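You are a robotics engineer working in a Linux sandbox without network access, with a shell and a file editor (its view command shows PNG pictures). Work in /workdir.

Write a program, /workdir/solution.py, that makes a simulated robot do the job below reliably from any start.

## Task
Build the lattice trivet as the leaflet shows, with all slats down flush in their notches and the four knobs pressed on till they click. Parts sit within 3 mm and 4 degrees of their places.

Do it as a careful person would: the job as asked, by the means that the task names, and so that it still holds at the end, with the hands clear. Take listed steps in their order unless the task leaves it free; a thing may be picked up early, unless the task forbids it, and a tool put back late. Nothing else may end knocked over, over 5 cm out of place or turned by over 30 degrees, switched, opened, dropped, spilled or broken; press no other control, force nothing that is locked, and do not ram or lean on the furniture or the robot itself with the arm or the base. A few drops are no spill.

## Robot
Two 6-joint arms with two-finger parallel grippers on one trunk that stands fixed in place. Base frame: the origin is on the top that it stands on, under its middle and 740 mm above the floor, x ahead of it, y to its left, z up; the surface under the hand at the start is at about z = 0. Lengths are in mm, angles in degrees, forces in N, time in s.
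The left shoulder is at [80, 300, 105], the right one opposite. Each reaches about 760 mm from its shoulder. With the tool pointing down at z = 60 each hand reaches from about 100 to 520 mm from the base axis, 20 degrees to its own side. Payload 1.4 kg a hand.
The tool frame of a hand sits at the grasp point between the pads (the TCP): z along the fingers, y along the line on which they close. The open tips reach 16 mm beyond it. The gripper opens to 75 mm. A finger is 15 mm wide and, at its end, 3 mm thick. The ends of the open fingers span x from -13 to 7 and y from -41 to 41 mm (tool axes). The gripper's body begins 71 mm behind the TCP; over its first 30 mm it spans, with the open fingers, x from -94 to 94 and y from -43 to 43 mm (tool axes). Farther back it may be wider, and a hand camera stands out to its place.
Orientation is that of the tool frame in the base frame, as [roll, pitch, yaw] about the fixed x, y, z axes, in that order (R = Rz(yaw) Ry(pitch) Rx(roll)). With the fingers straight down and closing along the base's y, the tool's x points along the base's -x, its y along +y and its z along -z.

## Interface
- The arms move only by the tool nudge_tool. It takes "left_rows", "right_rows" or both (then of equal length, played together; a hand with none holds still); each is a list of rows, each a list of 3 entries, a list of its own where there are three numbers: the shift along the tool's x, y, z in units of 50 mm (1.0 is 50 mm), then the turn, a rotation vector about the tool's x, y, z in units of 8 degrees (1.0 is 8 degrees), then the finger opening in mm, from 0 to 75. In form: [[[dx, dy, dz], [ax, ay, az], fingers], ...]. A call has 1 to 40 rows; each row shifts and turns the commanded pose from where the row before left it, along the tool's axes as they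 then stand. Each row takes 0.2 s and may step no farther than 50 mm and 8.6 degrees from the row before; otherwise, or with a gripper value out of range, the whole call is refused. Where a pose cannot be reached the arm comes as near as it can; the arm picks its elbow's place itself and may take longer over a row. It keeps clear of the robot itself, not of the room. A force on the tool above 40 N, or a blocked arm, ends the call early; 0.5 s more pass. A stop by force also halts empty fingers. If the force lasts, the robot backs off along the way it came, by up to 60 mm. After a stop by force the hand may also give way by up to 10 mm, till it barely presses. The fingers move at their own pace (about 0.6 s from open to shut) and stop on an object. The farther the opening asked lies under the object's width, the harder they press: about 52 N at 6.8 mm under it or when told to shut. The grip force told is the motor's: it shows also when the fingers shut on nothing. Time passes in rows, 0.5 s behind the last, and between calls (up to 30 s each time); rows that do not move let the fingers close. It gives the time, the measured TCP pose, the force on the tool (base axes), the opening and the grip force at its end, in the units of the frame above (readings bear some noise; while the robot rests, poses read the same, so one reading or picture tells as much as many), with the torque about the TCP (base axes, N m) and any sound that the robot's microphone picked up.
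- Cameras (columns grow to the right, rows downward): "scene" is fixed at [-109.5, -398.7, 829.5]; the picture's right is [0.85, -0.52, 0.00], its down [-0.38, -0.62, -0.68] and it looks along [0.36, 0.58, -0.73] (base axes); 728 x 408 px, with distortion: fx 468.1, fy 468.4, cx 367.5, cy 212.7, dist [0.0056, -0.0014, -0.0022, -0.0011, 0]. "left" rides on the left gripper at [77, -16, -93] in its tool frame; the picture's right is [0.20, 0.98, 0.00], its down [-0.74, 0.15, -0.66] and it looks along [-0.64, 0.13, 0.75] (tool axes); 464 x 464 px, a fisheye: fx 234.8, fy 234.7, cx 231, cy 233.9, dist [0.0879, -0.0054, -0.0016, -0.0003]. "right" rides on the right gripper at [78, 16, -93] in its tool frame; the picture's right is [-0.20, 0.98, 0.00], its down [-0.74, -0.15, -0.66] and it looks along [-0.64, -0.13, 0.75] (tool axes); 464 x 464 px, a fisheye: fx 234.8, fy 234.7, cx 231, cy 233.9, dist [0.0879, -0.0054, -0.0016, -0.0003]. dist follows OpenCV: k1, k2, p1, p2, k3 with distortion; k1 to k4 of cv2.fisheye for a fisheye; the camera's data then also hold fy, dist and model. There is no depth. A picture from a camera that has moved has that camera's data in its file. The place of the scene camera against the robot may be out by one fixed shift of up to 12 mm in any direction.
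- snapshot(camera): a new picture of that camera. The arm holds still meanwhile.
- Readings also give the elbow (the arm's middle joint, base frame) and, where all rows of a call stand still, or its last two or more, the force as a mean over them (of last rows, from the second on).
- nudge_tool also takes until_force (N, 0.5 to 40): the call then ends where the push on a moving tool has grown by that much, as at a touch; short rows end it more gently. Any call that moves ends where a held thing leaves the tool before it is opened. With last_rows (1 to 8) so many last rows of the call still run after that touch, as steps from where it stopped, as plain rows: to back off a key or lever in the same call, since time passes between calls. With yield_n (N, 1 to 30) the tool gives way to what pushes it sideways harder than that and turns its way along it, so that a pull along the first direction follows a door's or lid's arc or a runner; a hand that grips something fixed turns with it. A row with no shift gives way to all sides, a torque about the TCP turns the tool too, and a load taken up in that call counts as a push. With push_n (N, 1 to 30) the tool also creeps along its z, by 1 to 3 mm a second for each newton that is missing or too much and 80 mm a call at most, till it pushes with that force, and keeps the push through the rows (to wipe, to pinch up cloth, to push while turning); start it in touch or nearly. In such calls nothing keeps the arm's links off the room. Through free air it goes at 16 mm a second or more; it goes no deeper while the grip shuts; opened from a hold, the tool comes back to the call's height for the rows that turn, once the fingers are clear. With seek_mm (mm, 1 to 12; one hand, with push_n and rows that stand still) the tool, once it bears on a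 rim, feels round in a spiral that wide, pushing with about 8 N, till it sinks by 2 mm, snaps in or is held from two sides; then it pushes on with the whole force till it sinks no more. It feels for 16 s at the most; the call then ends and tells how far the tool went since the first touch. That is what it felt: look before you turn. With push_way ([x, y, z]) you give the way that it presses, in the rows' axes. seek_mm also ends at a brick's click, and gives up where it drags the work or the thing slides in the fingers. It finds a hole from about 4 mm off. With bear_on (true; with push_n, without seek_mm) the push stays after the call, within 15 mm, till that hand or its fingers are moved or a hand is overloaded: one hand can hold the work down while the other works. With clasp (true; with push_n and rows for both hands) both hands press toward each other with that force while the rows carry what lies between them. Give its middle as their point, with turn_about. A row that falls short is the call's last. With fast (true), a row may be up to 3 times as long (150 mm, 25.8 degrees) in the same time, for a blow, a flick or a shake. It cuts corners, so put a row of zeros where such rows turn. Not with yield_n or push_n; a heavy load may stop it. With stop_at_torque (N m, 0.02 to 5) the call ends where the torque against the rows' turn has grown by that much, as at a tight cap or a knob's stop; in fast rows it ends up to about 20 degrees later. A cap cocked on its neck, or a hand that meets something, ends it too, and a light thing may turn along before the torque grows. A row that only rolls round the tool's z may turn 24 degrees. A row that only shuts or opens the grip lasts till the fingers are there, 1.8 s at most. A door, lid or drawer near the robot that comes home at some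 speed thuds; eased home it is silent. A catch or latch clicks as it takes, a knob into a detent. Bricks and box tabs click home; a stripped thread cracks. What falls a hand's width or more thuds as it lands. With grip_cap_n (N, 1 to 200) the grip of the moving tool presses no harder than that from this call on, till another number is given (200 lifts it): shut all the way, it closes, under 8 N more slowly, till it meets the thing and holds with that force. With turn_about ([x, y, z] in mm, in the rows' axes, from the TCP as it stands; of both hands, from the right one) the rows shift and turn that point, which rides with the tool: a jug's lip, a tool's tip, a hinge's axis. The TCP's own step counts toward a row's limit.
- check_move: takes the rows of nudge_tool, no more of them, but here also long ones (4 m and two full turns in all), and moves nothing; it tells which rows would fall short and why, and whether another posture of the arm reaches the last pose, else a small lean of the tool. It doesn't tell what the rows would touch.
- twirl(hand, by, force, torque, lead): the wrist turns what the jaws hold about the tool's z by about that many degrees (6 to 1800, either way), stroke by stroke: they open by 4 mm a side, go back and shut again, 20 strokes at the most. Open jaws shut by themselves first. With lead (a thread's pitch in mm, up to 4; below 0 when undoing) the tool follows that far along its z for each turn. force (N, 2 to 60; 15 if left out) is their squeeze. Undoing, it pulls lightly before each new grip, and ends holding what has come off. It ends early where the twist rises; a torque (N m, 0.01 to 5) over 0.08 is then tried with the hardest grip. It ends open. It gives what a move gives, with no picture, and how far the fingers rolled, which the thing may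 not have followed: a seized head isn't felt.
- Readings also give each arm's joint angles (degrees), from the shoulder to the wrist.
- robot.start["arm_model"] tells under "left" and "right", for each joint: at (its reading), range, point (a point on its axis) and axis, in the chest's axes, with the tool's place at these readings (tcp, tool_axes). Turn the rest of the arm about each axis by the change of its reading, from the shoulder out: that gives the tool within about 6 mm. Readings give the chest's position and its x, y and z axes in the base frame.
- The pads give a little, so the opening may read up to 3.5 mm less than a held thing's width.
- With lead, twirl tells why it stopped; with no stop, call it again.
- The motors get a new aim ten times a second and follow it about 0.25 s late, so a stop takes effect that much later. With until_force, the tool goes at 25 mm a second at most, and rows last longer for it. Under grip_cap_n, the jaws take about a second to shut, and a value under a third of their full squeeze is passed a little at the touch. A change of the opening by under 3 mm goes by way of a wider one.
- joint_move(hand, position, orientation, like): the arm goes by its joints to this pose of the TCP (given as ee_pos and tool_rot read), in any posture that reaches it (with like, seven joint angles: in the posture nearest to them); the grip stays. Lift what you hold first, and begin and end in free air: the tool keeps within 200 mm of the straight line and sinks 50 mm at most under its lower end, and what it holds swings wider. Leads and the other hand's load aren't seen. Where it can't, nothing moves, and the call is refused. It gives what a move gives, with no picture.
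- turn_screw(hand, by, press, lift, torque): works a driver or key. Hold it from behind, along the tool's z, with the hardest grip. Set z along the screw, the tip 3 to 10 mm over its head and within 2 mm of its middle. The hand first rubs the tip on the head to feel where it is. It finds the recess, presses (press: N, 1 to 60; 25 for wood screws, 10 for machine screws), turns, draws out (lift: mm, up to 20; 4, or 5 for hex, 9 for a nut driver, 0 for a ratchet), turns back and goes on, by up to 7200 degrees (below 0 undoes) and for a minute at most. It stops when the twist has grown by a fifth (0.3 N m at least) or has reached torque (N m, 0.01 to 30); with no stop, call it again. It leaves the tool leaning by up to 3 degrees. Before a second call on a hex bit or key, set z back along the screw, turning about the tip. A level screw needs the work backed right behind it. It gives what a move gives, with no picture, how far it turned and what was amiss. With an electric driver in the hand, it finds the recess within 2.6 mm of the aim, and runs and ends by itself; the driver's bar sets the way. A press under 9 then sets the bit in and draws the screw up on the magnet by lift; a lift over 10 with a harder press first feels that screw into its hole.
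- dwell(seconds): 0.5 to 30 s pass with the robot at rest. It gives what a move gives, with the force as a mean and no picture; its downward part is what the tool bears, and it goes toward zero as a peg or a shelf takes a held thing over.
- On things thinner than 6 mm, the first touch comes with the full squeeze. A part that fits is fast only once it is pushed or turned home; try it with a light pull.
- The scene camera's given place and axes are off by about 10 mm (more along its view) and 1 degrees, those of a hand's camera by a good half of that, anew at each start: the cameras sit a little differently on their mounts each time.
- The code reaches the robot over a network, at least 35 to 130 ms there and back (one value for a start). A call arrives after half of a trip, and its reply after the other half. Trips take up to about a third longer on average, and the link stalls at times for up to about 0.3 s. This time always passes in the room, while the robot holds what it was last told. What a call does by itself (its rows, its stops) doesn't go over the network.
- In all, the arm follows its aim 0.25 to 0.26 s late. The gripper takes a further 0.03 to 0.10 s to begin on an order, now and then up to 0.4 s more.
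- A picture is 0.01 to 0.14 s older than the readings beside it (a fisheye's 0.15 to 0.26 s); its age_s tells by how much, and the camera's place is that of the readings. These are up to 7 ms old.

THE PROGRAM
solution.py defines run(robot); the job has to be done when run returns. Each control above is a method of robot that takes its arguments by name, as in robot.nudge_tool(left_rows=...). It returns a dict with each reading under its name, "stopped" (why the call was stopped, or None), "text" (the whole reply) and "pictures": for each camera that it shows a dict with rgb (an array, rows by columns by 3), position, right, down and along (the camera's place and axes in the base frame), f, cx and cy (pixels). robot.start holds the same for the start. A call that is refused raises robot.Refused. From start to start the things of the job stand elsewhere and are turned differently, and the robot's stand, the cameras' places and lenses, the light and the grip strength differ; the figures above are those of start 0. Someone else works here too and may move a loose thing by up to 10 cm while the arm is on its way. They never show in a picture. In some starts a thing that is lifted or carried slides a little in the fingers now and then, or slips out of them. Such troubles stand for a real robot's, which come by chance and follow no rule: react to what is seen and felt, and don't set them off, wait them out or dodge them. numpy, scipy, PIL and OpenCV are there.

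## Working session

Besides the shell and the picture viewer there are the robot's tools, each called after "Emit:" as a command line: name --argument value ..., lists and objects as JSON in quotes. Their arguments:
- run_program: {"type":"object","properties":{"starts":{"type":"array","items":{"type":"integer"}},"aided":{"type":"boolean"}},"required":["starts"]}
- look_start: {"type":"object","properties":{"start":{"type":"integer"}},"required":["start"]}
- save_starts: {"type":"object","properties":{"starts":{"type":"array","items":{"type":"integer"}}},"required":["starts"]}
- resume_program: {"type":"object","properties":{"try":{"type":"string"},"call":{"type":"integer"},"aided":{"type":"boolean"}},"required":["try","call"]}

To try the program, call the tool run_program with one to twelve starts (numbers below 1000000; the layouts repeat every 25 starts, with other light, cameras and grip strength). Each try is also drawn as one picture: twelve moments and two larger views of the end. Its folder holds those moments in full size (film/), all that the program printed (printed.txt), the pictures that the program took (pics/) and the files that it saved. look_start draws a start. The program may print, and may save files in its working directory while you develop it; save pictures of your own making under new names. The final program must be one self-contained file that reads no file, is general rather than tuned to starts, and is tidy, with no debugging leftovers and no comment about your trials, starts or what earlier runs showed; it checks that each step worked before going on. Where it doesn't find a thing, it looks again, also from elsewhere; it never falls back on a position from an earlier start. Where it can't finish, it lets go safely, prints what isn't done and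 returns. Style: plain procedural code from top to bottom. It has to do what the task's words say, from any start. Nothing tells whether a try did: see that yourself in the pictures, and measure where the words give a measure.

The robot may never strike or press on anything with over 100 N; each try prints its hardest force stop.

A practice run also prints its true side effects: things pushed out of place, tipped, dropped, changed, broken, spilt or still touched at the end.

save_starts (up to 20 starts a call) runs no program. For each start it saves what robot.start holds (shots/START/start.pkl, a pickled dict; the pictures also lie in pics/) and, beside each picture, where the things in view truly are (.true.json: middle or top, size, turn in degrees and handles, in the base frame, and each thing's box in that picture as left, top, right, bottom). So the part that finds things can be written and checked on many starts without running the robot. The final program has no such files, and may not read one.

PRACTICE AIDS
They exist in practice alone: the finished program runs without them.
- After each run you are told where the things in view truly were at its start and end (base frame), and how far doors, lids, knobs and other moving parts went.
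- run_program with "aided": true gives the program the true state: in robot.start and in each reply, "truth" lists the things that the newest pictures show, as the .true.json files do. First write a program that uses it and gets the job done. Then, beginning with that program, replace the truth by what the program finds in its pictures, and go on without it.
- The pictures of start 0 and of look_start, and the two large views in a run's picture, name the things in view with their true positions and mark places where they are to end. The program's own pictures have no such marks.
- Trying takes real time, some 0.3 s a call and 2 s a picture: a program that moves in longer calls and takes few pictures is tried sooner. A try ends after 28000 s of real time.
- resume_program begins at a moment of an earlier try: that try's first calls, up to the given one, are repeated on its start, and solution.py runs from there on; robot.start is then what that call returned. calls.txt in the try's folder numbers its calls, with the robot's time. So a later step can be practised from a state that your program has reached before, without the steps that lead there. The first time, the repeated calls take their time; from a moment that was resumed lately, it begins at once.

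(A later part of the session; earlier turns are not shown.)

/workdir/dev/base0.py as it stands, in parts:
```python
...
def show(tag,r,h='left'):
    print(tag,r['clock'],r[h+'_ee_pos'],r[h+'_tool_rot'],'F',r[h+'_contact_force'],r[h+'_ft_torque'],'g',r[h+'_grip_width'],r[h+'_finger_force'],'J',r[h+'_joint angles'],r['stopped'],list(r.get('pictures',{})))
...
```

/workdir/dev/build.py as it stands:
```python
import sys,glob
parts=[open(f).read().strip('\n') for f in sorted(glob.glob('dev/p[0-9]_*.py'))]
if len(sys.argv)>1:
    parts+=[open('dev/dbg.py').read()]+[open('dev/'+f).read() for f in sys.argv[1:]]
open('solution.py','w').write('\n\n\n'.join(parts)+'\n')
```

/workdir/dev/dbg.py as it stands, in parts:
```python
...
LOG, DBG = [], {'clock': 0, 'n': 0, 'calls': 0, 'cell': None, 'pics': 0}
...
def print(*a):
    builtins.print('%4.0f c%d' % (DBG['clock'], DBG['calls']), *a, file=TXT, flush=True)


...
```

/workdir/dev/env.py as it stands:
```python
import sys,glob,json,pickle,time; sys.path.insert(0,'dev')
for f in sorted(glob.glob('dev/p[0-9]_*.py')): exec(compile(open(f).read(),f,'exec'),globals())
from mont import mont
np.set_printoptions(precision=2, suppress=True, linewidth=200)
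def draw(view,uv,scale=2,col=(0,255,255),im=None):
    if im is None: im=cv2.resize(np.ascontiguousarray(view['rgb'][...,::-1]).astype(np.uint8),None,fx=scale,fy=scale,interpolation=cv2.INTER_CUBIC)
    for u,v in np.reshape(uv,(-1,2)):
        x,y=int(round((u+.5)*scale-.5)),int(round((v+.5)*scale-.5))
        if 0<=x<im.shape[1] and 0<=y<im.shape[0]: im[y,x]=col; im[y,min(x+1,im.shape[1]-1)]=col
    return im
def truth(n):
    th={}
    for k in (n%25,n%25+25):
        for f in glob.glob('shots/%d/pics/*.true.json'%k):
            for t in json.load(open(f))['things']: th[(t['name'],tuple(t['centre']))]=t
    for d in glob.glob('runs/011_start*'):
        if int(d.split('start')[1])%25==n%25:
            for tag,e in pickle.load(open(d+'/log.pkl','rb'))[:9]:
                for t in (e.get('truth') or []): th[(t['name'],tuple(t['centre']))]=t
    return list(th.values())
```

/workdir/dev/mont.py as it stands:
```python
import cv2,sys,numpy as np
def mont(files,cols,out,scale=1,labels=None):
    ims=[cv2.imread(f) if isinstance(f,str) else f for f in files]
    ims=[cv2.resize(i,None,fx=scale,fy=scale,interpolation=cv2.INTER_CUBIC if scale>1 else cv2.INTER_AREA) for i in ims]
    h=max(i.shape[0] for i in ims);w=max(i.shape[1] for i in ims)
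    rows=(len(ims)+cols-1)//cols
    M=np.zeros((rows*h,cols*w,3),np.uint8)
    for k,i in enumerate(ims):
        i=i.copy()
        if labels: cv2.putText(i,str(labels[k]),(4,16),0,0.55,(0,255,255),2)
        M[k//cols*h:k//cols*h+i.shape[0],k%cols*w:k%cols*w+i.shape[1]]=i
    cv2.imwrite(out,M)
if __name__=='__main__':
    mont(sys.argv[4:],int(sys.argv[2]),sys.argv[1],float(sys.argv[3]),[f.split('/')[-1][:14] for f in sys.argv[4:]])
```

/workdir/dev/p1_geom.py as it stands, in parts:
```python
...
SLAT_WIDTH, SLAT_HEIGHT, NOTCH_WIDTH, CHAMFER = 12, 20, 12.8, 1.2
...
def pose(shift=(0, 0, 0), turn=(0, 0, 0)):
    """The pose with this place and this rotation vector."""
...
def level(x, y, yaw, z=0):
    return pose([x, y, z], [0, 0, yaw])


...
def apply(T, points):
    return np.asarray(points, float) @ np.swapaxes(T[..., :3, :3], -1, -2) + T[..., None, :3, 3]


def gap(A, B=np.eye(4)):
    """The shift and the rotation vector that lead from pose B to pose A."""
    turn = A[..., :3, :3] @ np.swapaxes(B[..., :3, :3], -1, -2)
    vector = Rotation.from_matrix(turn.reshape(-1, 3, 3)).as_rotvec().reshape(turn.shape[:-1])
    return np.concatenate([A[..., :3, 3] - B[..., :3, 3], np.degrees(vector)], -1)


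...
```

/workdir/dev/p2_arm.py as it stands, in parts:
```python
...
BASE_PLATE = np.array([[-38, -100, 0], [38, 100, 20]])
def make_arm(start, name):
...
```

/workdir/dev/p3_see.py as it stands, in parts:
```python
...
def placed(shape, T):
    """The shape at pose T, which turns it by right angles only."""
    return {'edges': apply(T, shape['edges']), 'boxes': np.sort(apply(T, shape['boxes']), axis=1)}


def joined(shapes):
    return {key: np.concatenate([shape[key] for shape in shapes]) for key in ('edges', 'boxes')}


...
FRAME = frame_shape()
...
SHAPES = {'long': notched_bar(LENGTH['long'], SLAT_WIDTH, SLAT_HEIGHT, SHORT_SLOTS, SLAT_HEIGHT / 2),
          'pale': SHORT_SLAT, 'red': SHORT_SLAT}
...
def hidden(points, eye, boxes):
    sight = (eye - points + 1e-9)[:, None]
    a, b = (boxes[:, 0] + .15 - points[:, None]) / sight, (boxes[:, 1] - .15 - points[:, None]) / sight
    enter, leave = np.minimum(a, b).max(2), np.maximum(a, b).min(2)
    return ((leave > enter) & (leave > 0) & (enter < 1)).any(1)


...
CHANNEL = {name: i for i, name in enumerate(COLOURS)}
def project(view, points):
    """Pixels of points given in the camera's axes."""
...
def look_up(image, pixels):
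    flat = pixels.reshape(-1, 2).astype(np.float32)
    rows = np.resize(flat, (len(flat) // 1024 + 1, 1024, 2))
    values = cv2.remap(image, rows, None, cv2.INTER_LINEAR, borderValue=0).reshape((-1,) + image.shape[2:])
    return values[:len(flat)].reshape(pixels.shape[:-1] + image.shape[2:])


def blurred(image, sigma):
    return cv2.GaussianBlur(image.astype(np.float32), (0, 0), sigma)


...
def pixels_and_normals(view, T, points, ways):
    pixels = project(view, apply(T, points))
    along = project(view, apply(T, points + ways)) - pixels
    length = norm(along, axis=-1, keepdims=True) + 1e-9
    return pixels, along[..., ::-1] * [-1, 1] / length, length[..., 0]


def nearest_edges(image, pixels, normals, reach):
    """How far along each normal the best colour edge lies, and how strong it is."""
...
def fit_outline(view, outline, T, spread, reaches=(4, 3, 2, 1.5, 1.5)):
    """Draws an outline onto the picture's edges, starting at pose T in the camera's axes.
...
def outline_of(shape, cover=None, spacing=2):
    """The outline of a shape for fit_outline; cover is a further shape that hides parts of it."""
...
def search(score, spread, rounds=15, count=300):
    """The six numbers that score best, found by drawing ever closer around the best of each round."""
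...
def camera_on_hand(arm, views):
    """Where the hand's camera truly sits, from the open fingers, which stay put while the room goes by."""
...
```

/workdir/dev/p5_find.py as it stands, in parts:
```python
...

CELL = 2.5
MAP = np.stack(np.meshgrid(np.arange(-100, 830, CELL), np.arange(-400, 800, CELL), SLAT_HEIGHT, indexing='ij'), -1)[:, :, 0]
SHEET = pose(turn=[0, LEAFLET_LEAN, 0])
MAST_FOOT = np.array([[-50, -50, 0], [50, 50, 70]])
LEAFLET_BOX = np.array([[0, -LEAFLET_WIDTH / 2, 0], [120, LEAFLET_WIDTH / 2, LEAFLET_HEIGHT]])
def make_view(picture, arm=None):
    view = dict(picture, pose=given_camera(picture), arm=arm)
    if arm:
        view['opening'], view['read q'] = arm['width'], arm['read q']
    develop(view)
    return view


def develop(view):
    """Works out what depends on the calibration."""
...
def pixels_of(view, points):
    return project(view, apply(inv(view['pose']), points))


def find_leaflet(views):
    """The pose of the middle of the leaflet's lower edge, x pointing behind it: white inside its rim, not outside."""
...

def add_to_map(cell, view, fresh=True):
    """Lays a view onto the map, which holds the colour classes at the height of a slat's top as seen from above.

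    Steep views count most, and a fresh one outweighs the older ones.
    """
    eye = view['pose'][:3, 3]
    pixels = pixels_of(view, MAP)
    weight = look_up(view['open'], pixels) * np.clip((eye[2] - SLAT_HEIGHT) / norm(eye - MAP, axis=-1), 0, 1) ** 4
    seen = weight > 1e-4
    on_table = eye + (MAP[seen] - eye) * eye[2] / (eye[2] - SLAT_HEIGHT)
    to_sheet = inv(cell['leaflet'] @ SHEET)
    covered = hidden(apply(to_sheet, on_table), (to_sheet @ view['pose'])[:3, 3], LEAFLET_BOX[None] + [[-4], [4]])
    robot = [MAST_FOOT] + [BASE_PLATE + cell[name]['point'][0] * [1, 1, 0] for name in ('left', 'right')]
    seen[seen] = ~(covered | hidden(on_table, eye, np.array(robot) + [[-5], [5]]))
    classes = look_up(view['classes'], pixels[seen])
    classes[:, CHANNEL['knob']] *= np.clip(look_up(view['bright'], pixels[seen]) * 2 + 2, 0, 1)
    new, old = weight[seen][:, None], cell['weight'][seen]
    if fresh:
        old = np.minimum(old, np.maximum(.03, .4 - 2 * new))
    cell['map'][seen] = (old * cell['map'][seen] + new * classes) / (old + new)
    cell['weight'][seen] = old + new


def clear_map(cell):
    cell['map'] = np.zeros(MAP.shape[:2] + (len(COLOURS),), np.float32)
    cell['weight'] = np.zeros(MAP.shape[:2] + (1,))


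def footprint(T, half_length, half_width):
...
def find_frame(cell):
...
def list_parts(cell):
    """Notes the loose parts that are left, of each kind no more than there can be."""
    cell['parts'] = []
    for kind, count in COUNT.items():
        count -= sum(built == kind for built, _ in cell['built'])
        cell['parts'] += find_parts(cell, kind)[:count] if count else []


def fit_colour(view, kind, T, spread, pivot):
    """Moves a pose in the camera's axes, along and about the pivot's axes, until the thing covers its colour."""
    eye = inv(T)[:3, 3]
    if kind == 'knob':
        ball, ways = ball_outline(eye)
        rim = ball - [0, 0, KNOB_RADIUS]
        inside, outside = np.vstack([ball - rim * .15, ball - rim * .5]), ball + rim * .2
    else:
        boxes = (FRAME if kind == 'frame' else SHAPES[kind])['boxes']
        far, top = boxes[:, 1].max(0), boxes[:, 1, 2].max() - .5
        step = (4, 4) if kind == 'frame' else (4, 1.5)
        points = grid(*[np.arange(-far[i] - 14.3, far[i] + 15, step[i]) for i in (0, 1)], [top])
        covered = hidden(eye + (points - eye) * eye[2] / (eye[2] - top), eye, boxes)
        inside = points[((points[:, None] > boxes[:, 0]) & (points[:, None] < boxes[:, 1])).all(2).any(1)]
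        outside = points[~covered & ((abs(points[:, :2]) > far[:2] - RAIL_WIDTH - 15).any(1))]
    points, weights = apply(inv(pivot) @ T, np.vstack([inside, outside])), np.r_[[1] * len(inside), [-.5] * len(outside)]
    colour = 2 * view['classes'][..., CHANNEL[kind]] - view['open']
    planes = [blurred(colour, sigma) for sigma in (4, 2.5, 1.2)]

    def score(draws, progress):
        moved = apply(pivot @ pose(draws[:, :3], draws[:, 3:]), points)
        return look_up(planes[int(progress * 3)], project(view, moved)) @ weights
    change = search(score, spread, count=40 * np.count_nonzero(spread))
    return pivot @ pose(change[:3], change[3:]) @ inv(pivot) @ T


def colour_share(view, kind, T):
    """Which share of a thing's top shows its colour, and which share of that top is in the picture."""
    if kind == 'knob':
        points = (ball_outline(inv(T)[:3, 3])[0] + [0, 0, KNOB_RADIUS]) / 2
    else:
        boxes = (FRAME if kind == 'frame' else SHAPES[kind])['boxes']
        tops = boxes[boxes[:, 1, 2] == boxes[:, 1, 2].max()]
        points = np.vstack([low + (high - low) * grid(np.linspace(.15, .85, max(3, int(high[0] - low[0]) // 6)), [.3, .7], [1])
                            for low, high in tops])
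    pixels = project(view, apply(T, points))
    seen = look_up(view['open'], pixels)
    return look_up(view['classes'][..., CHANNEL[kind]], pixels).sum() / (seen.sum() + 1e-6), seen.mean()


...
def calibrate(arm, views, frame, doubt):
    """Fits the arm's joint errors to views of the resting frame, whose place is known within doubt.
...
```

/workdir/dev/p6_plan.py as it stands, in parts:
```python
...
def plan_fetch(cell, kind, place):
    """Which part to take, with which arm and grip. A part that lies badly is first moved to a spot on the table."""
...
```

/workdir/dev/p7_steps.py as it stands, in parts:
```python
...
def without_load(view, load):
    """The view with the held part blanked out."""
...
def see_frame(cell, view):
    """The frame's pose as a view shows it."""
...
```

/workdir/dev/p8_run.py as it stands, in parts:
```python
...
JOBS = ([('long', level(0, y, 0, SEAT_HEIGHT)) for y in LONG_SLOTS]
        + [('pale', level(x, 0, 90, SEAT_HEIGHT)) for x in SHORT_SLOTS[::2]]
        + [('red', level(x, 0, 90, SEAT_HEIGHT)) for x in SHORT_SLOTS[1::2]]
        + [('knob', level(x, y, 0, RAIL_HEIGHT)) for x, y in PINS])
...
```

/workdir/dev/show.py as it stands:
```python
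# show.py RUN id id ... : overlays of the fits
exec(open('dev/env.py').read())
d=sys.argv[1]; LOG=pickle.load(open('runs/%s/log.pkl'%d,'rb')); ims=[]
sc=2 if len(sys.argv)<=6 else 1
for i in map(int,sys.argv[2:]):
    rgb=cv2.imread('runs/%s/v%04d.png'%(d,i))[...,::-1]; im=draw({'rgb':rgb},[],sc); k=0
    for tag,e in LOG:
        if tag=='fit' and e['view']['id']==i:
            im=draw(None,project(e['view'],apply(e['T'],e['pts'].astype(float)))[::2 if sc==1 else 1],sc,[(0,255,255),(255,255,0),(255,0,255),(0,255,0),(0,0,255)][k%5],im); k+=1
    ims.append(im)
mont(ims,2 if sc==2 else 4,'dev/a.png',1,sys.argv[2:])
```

```bash
cd /workdir
cat > dev/rl.py <<'EOF'
# load a run's views
exec(open('dev/env.py').read())
class Run:
    def __init__(s,d):
        s.d='runs/'+d; s.LOG=pickle.load(open(s.d+'/log.pkl','rb'))
        s.states=[e for t,e in s.LOG if t=='state']; s.fits={}
        for t,e in s.LOG:
            if t=='fit': s.fits.setdefault(e['view']['id'],[]).append(e)
    def cell(s,i):
        c=[e for e in s.states if e['id']<=i]; return (c[-1] if c else s.states[0])['cell']
    def view(s,i,name='left'):
        v=dict(s.fits[i][0]['view']); v['rgb']=cv2.imread(s.d+'/v%04d.png'%i)[...,::-1].copy(); v['arm']=s.cell(i)[v.get('name',name)]; develop(v); return v
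EOF
cat > dev/t18.py <<'EOF'
exec(open('dev/rl.py').read())
R=Run('014_start5')
for i in [56,84,109,116,131,140,144,157,166,196]:
    v=R.view(i); c=R.cell(i); F=[e for e in R.fits[i] if len(e['pts'])>1200][-1]; T=F['T']
    if c['left']['load']: v=without_load(v,c['left']['load'])
    o=''
    for kind,place in c['built']:
        place=level(*place[:2,3],0,8)
        cover=placed(FRAME,inv(place))
        for sp in([2,.3,.01,.01,.01,.1],[2,.3,2,.01,1,.1]):
            S,h,sh=fit_outline(v,outline_of(SHAPES[kind],cover),T@place,sp,(3,2,1.5,1.5))
            g=gap(inv(T@place)@S); o+=' x%5.2f y%5.2f'%tuple(g[:2])+(' z%5.2f p%5.2f h%3d %.2f |'%(g[2],g[4],h,sh) if sp[2]>1 else ' /')
    print(i,o)
EOF
python3 dev/t18.py
```

```text
56  x 0.22 y-0.09 / x 0.49 y-0.07 z-0.07 p-0.69 h252 0.55 |
84  x 0.17 y-0.11 / x 0.19 y-0.08 z 0.07 p-0.06 h309 0.66 | x 0.65 y-0.13 / x 0.84 y-0.15 z-0.30 p-0.54 h253 0.54 |
109  x 0.16 y 0.02 / x 0.29 y 0.20 z 0.16 p-0.09 h229 0.82 | x 0.60 y-0.12 / x 0.78 y 0.01 z-0.05 p-0.34 h174 0.82 |
116  x 0.12 y-0.02 / x 0.16 y 0.03 z-0.04 p-0.13 h222 0.66 | x 0.60 y-0.21 / x 0.65 y-0.16 z 0.09 p-0.08 h282 0.60 | x 0.64 y-0.04 / x 0.76 y-0.07 z-0.35 p-0.49 h281 0.60 |
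131  x 0.17 y-0.16 / x 0.16 y-0.06 z 0.14 p 0.04 h321 0.72 | x 0.62 y-0.31 / x 0.62 y-0.21 z 0.20 p 0.01 h290 0.76 | x 0.63 y-0.30 / x 0.61 y-0.25 z 0.19 p 0.24 h267 0.88 |
140  x 0.13 y-0.05 / x 0.14 y 0.09 z 0.16 p 0.05 h267 0.82 | x 0.59 y-0.20 / x 0.59 y-0.03 z 0.26 p 0.04 h286 0.85 | x 0.61 y-0.30 / x 0.59 y-0.16 z 0.33 p 0.18 h228 0.83 |
144  x 0.14 y-0.18 / x 0.13 y-0.08 z 0.16 p 0.05 h266 0.78 | x 0.58 y-0.41 / x 0.51 y-0.17 z 0.50 p 0.09 h217 0.73 | x 0.60 y-0.40 / x 0.56 y-0.25 z 0.53 p 0.24 h329 0.72 | x-0.71 y-0.30 / x-0.73 y-0.28 z 0.17 p 0.09 h301 0.68 |
157  x 0.20 y 0.08 / x 0.13 y 0.09 z-0.30 p-0.30 h153 0.67 | x 0.69 y-0.11 / x 0.53 y 0.03 z 0.01 p-0.24 h193 0.61 | x 0.68 y-0.16 / x 0.44 y 0.03 z 0.36 p 0.15 h245 0.61 | x-0.84 y-0.00 / x-0.86 y 0.01 z 0.05 p 0.04 h286 0.68 |
166  x-0.10 y 0.16 / x 0.11 y-0.02 z-0.52 p-0.13 h157 0.74 | x 0.64 y 0.02 / x 0.60 y 0.09 z-0.15 p-0.25 h181 0.60 | x 1.08 y-0.35 / x 0.62 y 0.02 z 0.70 p 0.16 h253 0.65 | x-0.61 y-0.16 / x-0.87 y 0.16 z 0.85 p 0.14 h250 0.64 |
196  x-1.53 y-0.14 / x-2.72 y-0.08 z 1.14 p-0.05 h 37 0.50 | x-0.53 y 0.42 / x 0.05 y 0.07 z-0.70 p-0.24 h194 0.67 | x 0.11 y-0.56 / x-0.57 y-0.06 z 0.79 p 0.11 h242 0.64 | x 0.08 y-0.27 / x-1.01 y 0.35 z 1.62 p 0.25 h232 0.64 |
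```

```bash
cd /workdir; cat > dev/t19.py <<'EOF'
exec(open('dev/rl.py').read())
cv2.setNumThreads(1)
rg=np.random.default_rng(0)
def quality(view,outline,T,image):
    p,w=outline(inv(T)[:3,3]); px,n,l=pixels_and_normals(view,T,p,w); u=(look_up(view['open'],px)>.99)&(l>.2)
    o,s=nearest_edges(image,px[u],n[u],2.5); st=s>8
    return (abs(o[st])<.7).mean(), st.mean()
res=[]
t=time.time()
for d,ids in(('014_start5',[43,52,77,106,131,140,144,157,166]),('014_start22',[41,47,65]),('014_start0',[42,51])):
  R=Run(d)
  for i in ids:
    v=R.view(i); c=R.cell(i); F=[e for e in R.fits[i] if len(e['pts'])>1200]
    if not F: continue
    T=F[-1]['T']
    if c['left']['load'] and i<150: v=without_load(v,c['left']['load'])
    sh=joined([FRAME]+[placed(SHAPES[k],p) for k,p in c['built']]); ol=outline_of(sh,spacing=3)
    T=fit_outline(v,ol,T,[4,4,3,1,1,2],(2,1.5))[0]
    for k in range(12):
        a=rg.uniform(0,6.28); m=[0,2,3,4,5,6,8,10,14,20,30,38][k]
        S,h,s=fit_outline(v,ol,T@pose([m*np.cos(a),m*np.sin(a),rg.normal()],rg.normal(size=3)*.4),[4,4,3,1,1,2],(7,4,2.5,1.5,1.5))
        res.append((i,m,norm(gap(inv(T)@S)[:3]),h,s,*quality(v,ol,S,blurred(v['rgb'],.6))))
res=np.array(res); print((time.time()-t)/len(res))
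good=res[:,2]<.5
for m in np.unique(res[:,1]): print(m,good[res[:,1]==m].mean().round(2),end=' | ')
print()
for nm,k in(('hits',3),('share',4),('q',5),('strong',6)):
    print(nm,'good',np.percentile(res[good,k],[0,10,50]),'bad',np.percentile(res[~good,k],[50,90,100]))
print(res[~good&(res[:,4]>.5)])
EOF
python3 dev/t19.py
```

```text
0.2738909324010213
0.0 1.0 | 2.0 1.0 | 3.0 1.0 | 4.0 0.92 | 5.0 0.85 | 6.0 0.69 | 8.0 0.15 | 10.0 0.0 | 14.0 0.0 | 20.0 0.0 | 30.0 0.0 | 38.0 0.0 | 
hits good [307.  388.8 721. ] bad [178.  370.4 515. ]
share good [0.54 0.59 0.73] bad [0.2  0.43 0.49]
q good [0.61 0.69 0.76] bad [0.52 0.72 0.87]
strong good [0.76 0.8  0.9 ] bad [0.36 0.57 0.77]
[]
```

```bash
cd /workdir; cat > dev/t20.py <<'EOF'
exec(open('dev/rl.py').read())
import cProfile,pstats
R=Run('014_start5'); c=dict(R.cell(60)); clear_map(c)
s=R.LOG[0][1]['s']
V=[R.view(i) for i in sorted(R.fits) if i<30]
def tm(name,f):
    t=time.process_time(); w=time.time(); r=f(); print('%-16s cpu %.2f wall %.2f'%(name,time.process_time()-t,time.time()-w)); return r
tm('develop',lambda:develop(V[0]))
tm('map',lambda:[add_to_map(c,v,False) for v in V])
tm('leaf0',lambda:find_leaflet([make_view(p,c.get(n)) for n,p in s['pictures'].items()]))
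tm('leaf',lambda:find_leaflet(V))
tm('cam',lambda:camera_on_hand(c['left'],V))
tm('frame',lambda:find_frame(c))
tm('cal',lambda:calibrate(c['left'],V,c['frame'],20))
tm('list',lambda:list_parts(c))
tm('plan',lambda:plan_fetch(c,'long',JOBS[1][1]))
v=R.view(52); tm('see_frame',lambda:see_frame(c,v))
tm('colourframe',lambda:fit_colour(v,'frame',inv(v['pose'])@c['frame'],[4,4,2,0,0,2],inv(v['pose'])@c['frame']))
print(len(V))
EOF
python3 dev/t20.py
```

```text
develop          cpu 0.13 wall 0.13
map              cpu 0.41 wall 0.39
leaf0            cpu 1.55 wall 1.52
leaf             cpu 1.66 wall 1.63
cam              cpu 0.40 wall 0.39
frame            cpu 0.58 wall 0.58
cal              cpu 9.67 wall 6.97
list             cpu 0.89 wall 0.89
plan             cpu 0.17 wall 0.17
see_frame        cpu 0.17 wall 0.17
colourframe      cpu 1.07 wall 1.02
5
```

```bash
cd /workdir; cat > dev/ed.py <<'EOF'
def sub(f,*pairs):
    p='/workdir/dev/'+f; s=open(p).read()
    for a,b in pairs:
        assert s.count(a)>=1,(f,a); s=s.replace(a,b)
    open(p,'w').write(s)
def between(f,a,b,new):
    p='/workdir/dev/'+f; s=open(p).read(); i=s.index(a); j=s.index(b,i) if b else len(s)
    open(p,'w').write(s[:i]+new+s[j:])
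EOF
python3 - <<'EOF'
exec(open('/workdir/dev/ed.py').read())
between('p5_find.py','def add_to_map','def clear_map','''def add_to_map(cell, view, fresh=True):
    """Lays a view onto the map, which holds the colour classes as seen from above.

    A thing stands where its colour shows both low and high over the table. Steep views count most, and a fresh one
    outweighs the older ones.
    """
    eye = view['pose'][:3, 3]
    weight = np.clip((eye[2] - SLAT_HEIGHT / 2) / norm(eye - MAP, axis=-1), 0, 1) ** 4
    seen = weight > 2e-3
    points, to_sheet = MAP[seen], inv(cell['leaflet'] @ SHEET)
    pixels = pixels_of(view, points + [[[0, 0, LOWZ]], [[0, 0, HIGHZ]]])
    robot = [MAST_FOOT] + [BASE_PLATE + cell[name]['point'][0] * [1, 1, 0] for name in ('left', 'right')]
    clear = look_up(view['open'], pixels).min(0) > .99
    clear[clear] = ~(hidden(points[clear], eye, np.array(robot) + [[-6], [6]]) | hidden(
        apply(to_sheet, points[clear]), (to_sheet @ view['pose'])[:3, 3], LEAFLET_BOX[None] + [[-6], [6]]))
    seen[seen], pixels = clear, pixels[:, clear]
    both = look_up(view['classes'], pixels)
    both[..., CHANNEL['knob']] *= np.clip(look_up(view['bright'], pixels) * 2 + 2.4, 0, 1)
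    classes = both.min(0)
    classes[:, CHANNEL['table']] = both[..., CHANNEL['table']].max(0)
    new, old = weight[seen][:, None], cell['weight'][seen]
    if fresh:
        old = np.minimum(old, np.maximum(.03, .4 - 2 * new))
    cell['map'][seen] = (old * cell['map'][seen] + new * classes) / (old + new)
    cell['weight'][seen] = old + new


''')
sub('p5_find.py',("np.arange(-400, 800, CELL), SLAT_HEIGHT, indexing","np.arange(-400, 800, CELL), 0, indexing"),("CELL = 2.5\n","CELL = 2.5\nLOWZ, HIGHZ = 4, 16\n"))
between('p5_find.py',"    points, weights = apply(inv(pivot) @ T","def colour_share",'''    points, weights = apply(inv(pivot) @ T, np.vstack([inside, outside])), np.r_[[1] * len(inside), [-.5] * len(outside)]
    colour = 2 * view['classes'][..., CHANNEL[kind]] - view['open']
    planes = [blurred(colour, sigma) for sigma in (4, 2.5, 1.2)]
    some = np.random.default_rng(0).permutation(len(points))[:400]

    def score(draws, progress, picked=some):
        moved = apply(pivot @ pose(draws[:, :3], draws[:, 3:]), points[picked])
        return look_up(planes[int(progress * 3)], project(view, moved)) @ weights[picked]
    change = search(score, spread, count=35 * np.count_nonzero(spread))
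    if kind in SHAPES:
        slid = change + np.outer(np.arange(-45, 46), [*pose(turn=change[3:])[:3, 0], 0, 0, 0])
        change = slid[np.argmax(score(slid, .9, np.s_[:]) - .002 * slid[:, 0] ** 2)]
    return pivot @ pose(change[:3], change[3:]) @ inv(pivot) @ T


''')
sub('p5_find.py',("step = (4, 4) if kind == 'frame' else (4, 1.5)","step = (4, 4) if kind == 'frame' else (2, 1.5)"))
EOF
cat > dev/t21.py <<'EOF'
exec(open('dev/env.py').read())
import os
def prep(n):
    LOG=pickle.load(open('runs/011_start%d/log.pkl'%n,'rb')); s=LOG[0][1]['s']
    cell={'frame':None,'parts':[],'built':[],'duds':[],'left':make_arm(s,'left'),'right':make_arm(s,'right')}; clear_map(cell); A=cell['left']
    cell['leaflet']=find_leaflet([make_view(p,cell.get(k)) for k,p in s['pictures'].items()])[0]; V=[]
    for t,e in LOG[1:8]:
        A['read q']=e['q']; A['width']=e['width']; V.append(make_view(e['pic'],A))
    A['camera'],sh=camera_on_hand(A,V)
    for v in V: develop(v); add_to_map(cell,v,False)
    t=time.process_time(); cell['frame'],cnt=calibrate(A,V,find_frame(cell),20); print(n,cnt,A['errors'],'cpu %.1f'%(time.process_time()-t)); cell['leaflet']=find_leaflet(V)[0]
    return cell,V
if not os.path.exists('dev/cal2.pkl'): pickle.dump({n:prep(n) for n in(0,13,21,22,110,224,305,420)},open('dev/cal2.pkl','wb'))
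D=pickle.load(open('dev/cal2.pkl','rb'))
for LOWZ,HIGHZ in[(19,20),(10,10),(6,14),(4,16),(2,18)]:
    E={k:[] for k in('long slat','short slat','corner knob')}; false=0; miss=0
    for n,(cell,V) in D.items():
        clear_map(cell)
        for v in V: add_to_map(cell,v,False)
        list_parts(cell); th=truth(n); F=[level(*t['centre'][:2],t['yaw']) for t in th if t['name']=='trivet frame'][0]
        W=level(*(cell['frame'][:2,3]-F[:2,3]),0); used=0
        for t in th:
            if t['name'] in E:
                T=W@level(*t['centre'][:2],t['yaw']); P=[p for p in cell['parts'] if {'long':'l','pale':'s','red':'s','knob':'c'}[p['kind']]==t['name'][0]]
                g=[(inv(T)@p['pose'])[:2,3] for p in P]; k=np.argmin([norm(x*[.3 if t['name'][0]!='c' else 1,1]) for x in g])
                if norm(g[k]*[.3,1])<22: E[t['name']].append([*abs(g[k]),P[k]['match']]); used+=1
                else: miss+=1
        false+=len(cell['parts'])-used
    print(LOWZ,HIGHZ,'false',false,'miss',miss,*[(np.percentile(np.array(e)[:,:2],[50,90],axis=0).T.ravel().round(1),np.percentile(np.array(e)[:,2],[0,10,50]).round(2)) for e in E.values()])
EOF
python3 dev/t21.py | sed 's/array//g'
```

```text
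0 3 [-0.12  0.18 -0.24 -0.01 -2.25  3.1  -0.11  0.19 -0.04] cpu 3.2
13 4 [ 0.12  0.48 -0.86  0.24  1.95 -2.86 -0.05  0.26  0.03] cpu 3.8
21 3 [ 0.22  0.4  -0.39  0.18  2.68 -4.13  0.    0.07 -0.01] cpu 3.2
22 4 [ 0.04  0.27 -0.39  2.22  0.46 -2.57 -0.3   0.13  0.18] cpu 3.7
110 3 [-0.07 -0.02  0.09  0.23 -1.17  1.25 -0.06 -0.09  0.02] cpu 3.2
224 4 [ 0.09  0.29 -0.52  2.15  1.2  -2.01 -0.31  0.15  0.17] cpu 4.7
305 3 [-0.03  0.31 -0.01  2.76 -0.53 -1.19 -0.26  0.07  0.19] cpu 2.8
420 4 [ 0.05  0.23 -0.46  0.59  1.02 -1.66 -0.05  0.12  0.07] cpu 4.2
19 20 false 2 miss 9 (([2.4, 7.6, 4.6, 7.4]), ([0.47, 0.51, 0.62])) (([1.6, 3.8, 1.5, 6.2]), ([0.41, 0.49, 0.73])) (([ 6.1, 21. ,  8.8, 15.3]), ([0.82, 0.87, 0.98]))
10 10 false 2 miss 6 (([ 5.2, 11.6,  2.5,  3.5]), ([0.43, 0.52, 0.77])) (([ 5.1, 10.6,  5.8, 13.7]), ([0.43, 0.47, 0.67])) (([2. , 6.1, 4.6, 7.8]), ([0.74, 0.88, 1.06]))
6 14 false 0 miss 7 (([3.9, 9.9, 2.5, 4.2]), ([0.4 , 0.46, 0.63])) (([4.1, 7.5, 4.4, 8.8]), ([0.41, 0.51, 0.75])) (([1.6, 4.2, 4.5, 6.5]), ([0.82, 0.99, 1.11]))
4 16 false 0 miss 9 (([3.4, 7.3, 2.5, 4.3]), ([0.41, 0.44, 0.6 ])) (([3.3, 8.7, 4. , 7.6]), ([0.48, 0.58, 0.79])) (([1.6, 3.9, 4.2, 6.6]), ([0.76, 0.97, 1.08]))
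2 18 false 0 miss 15 (([2.5, 8.8, 2.4, 4.3]), ([0.4 , 0.43, 0.58])) (([1.7, 5.5, 3.3, 6.4]), ([0.5 , 0.57, 0.8 ])) (([1.5, 3.9, 4.2, 6.6]), ([0.61, 0.77, 0.94]))
```

```bash
cd /workdir; ls; wc -l dev/p*.py dev/dbg.py dev/build.py
```

```text
dev
pics
runs
shots
solution.py
start0
   78 dev/p1_geom.py
  111 dev/p2_arm.py
  235 dev/p3_see.py
   96 dev/p4_move.py
  257 dev/p5_find.py
  188 dev/p6_plan.py
  247 dev/p7_steps.py
   23 dev/p8_run.py
   17 dev/plot.py
  126 dev/dbg.py
    5 dev/build.py
 1383 total
```

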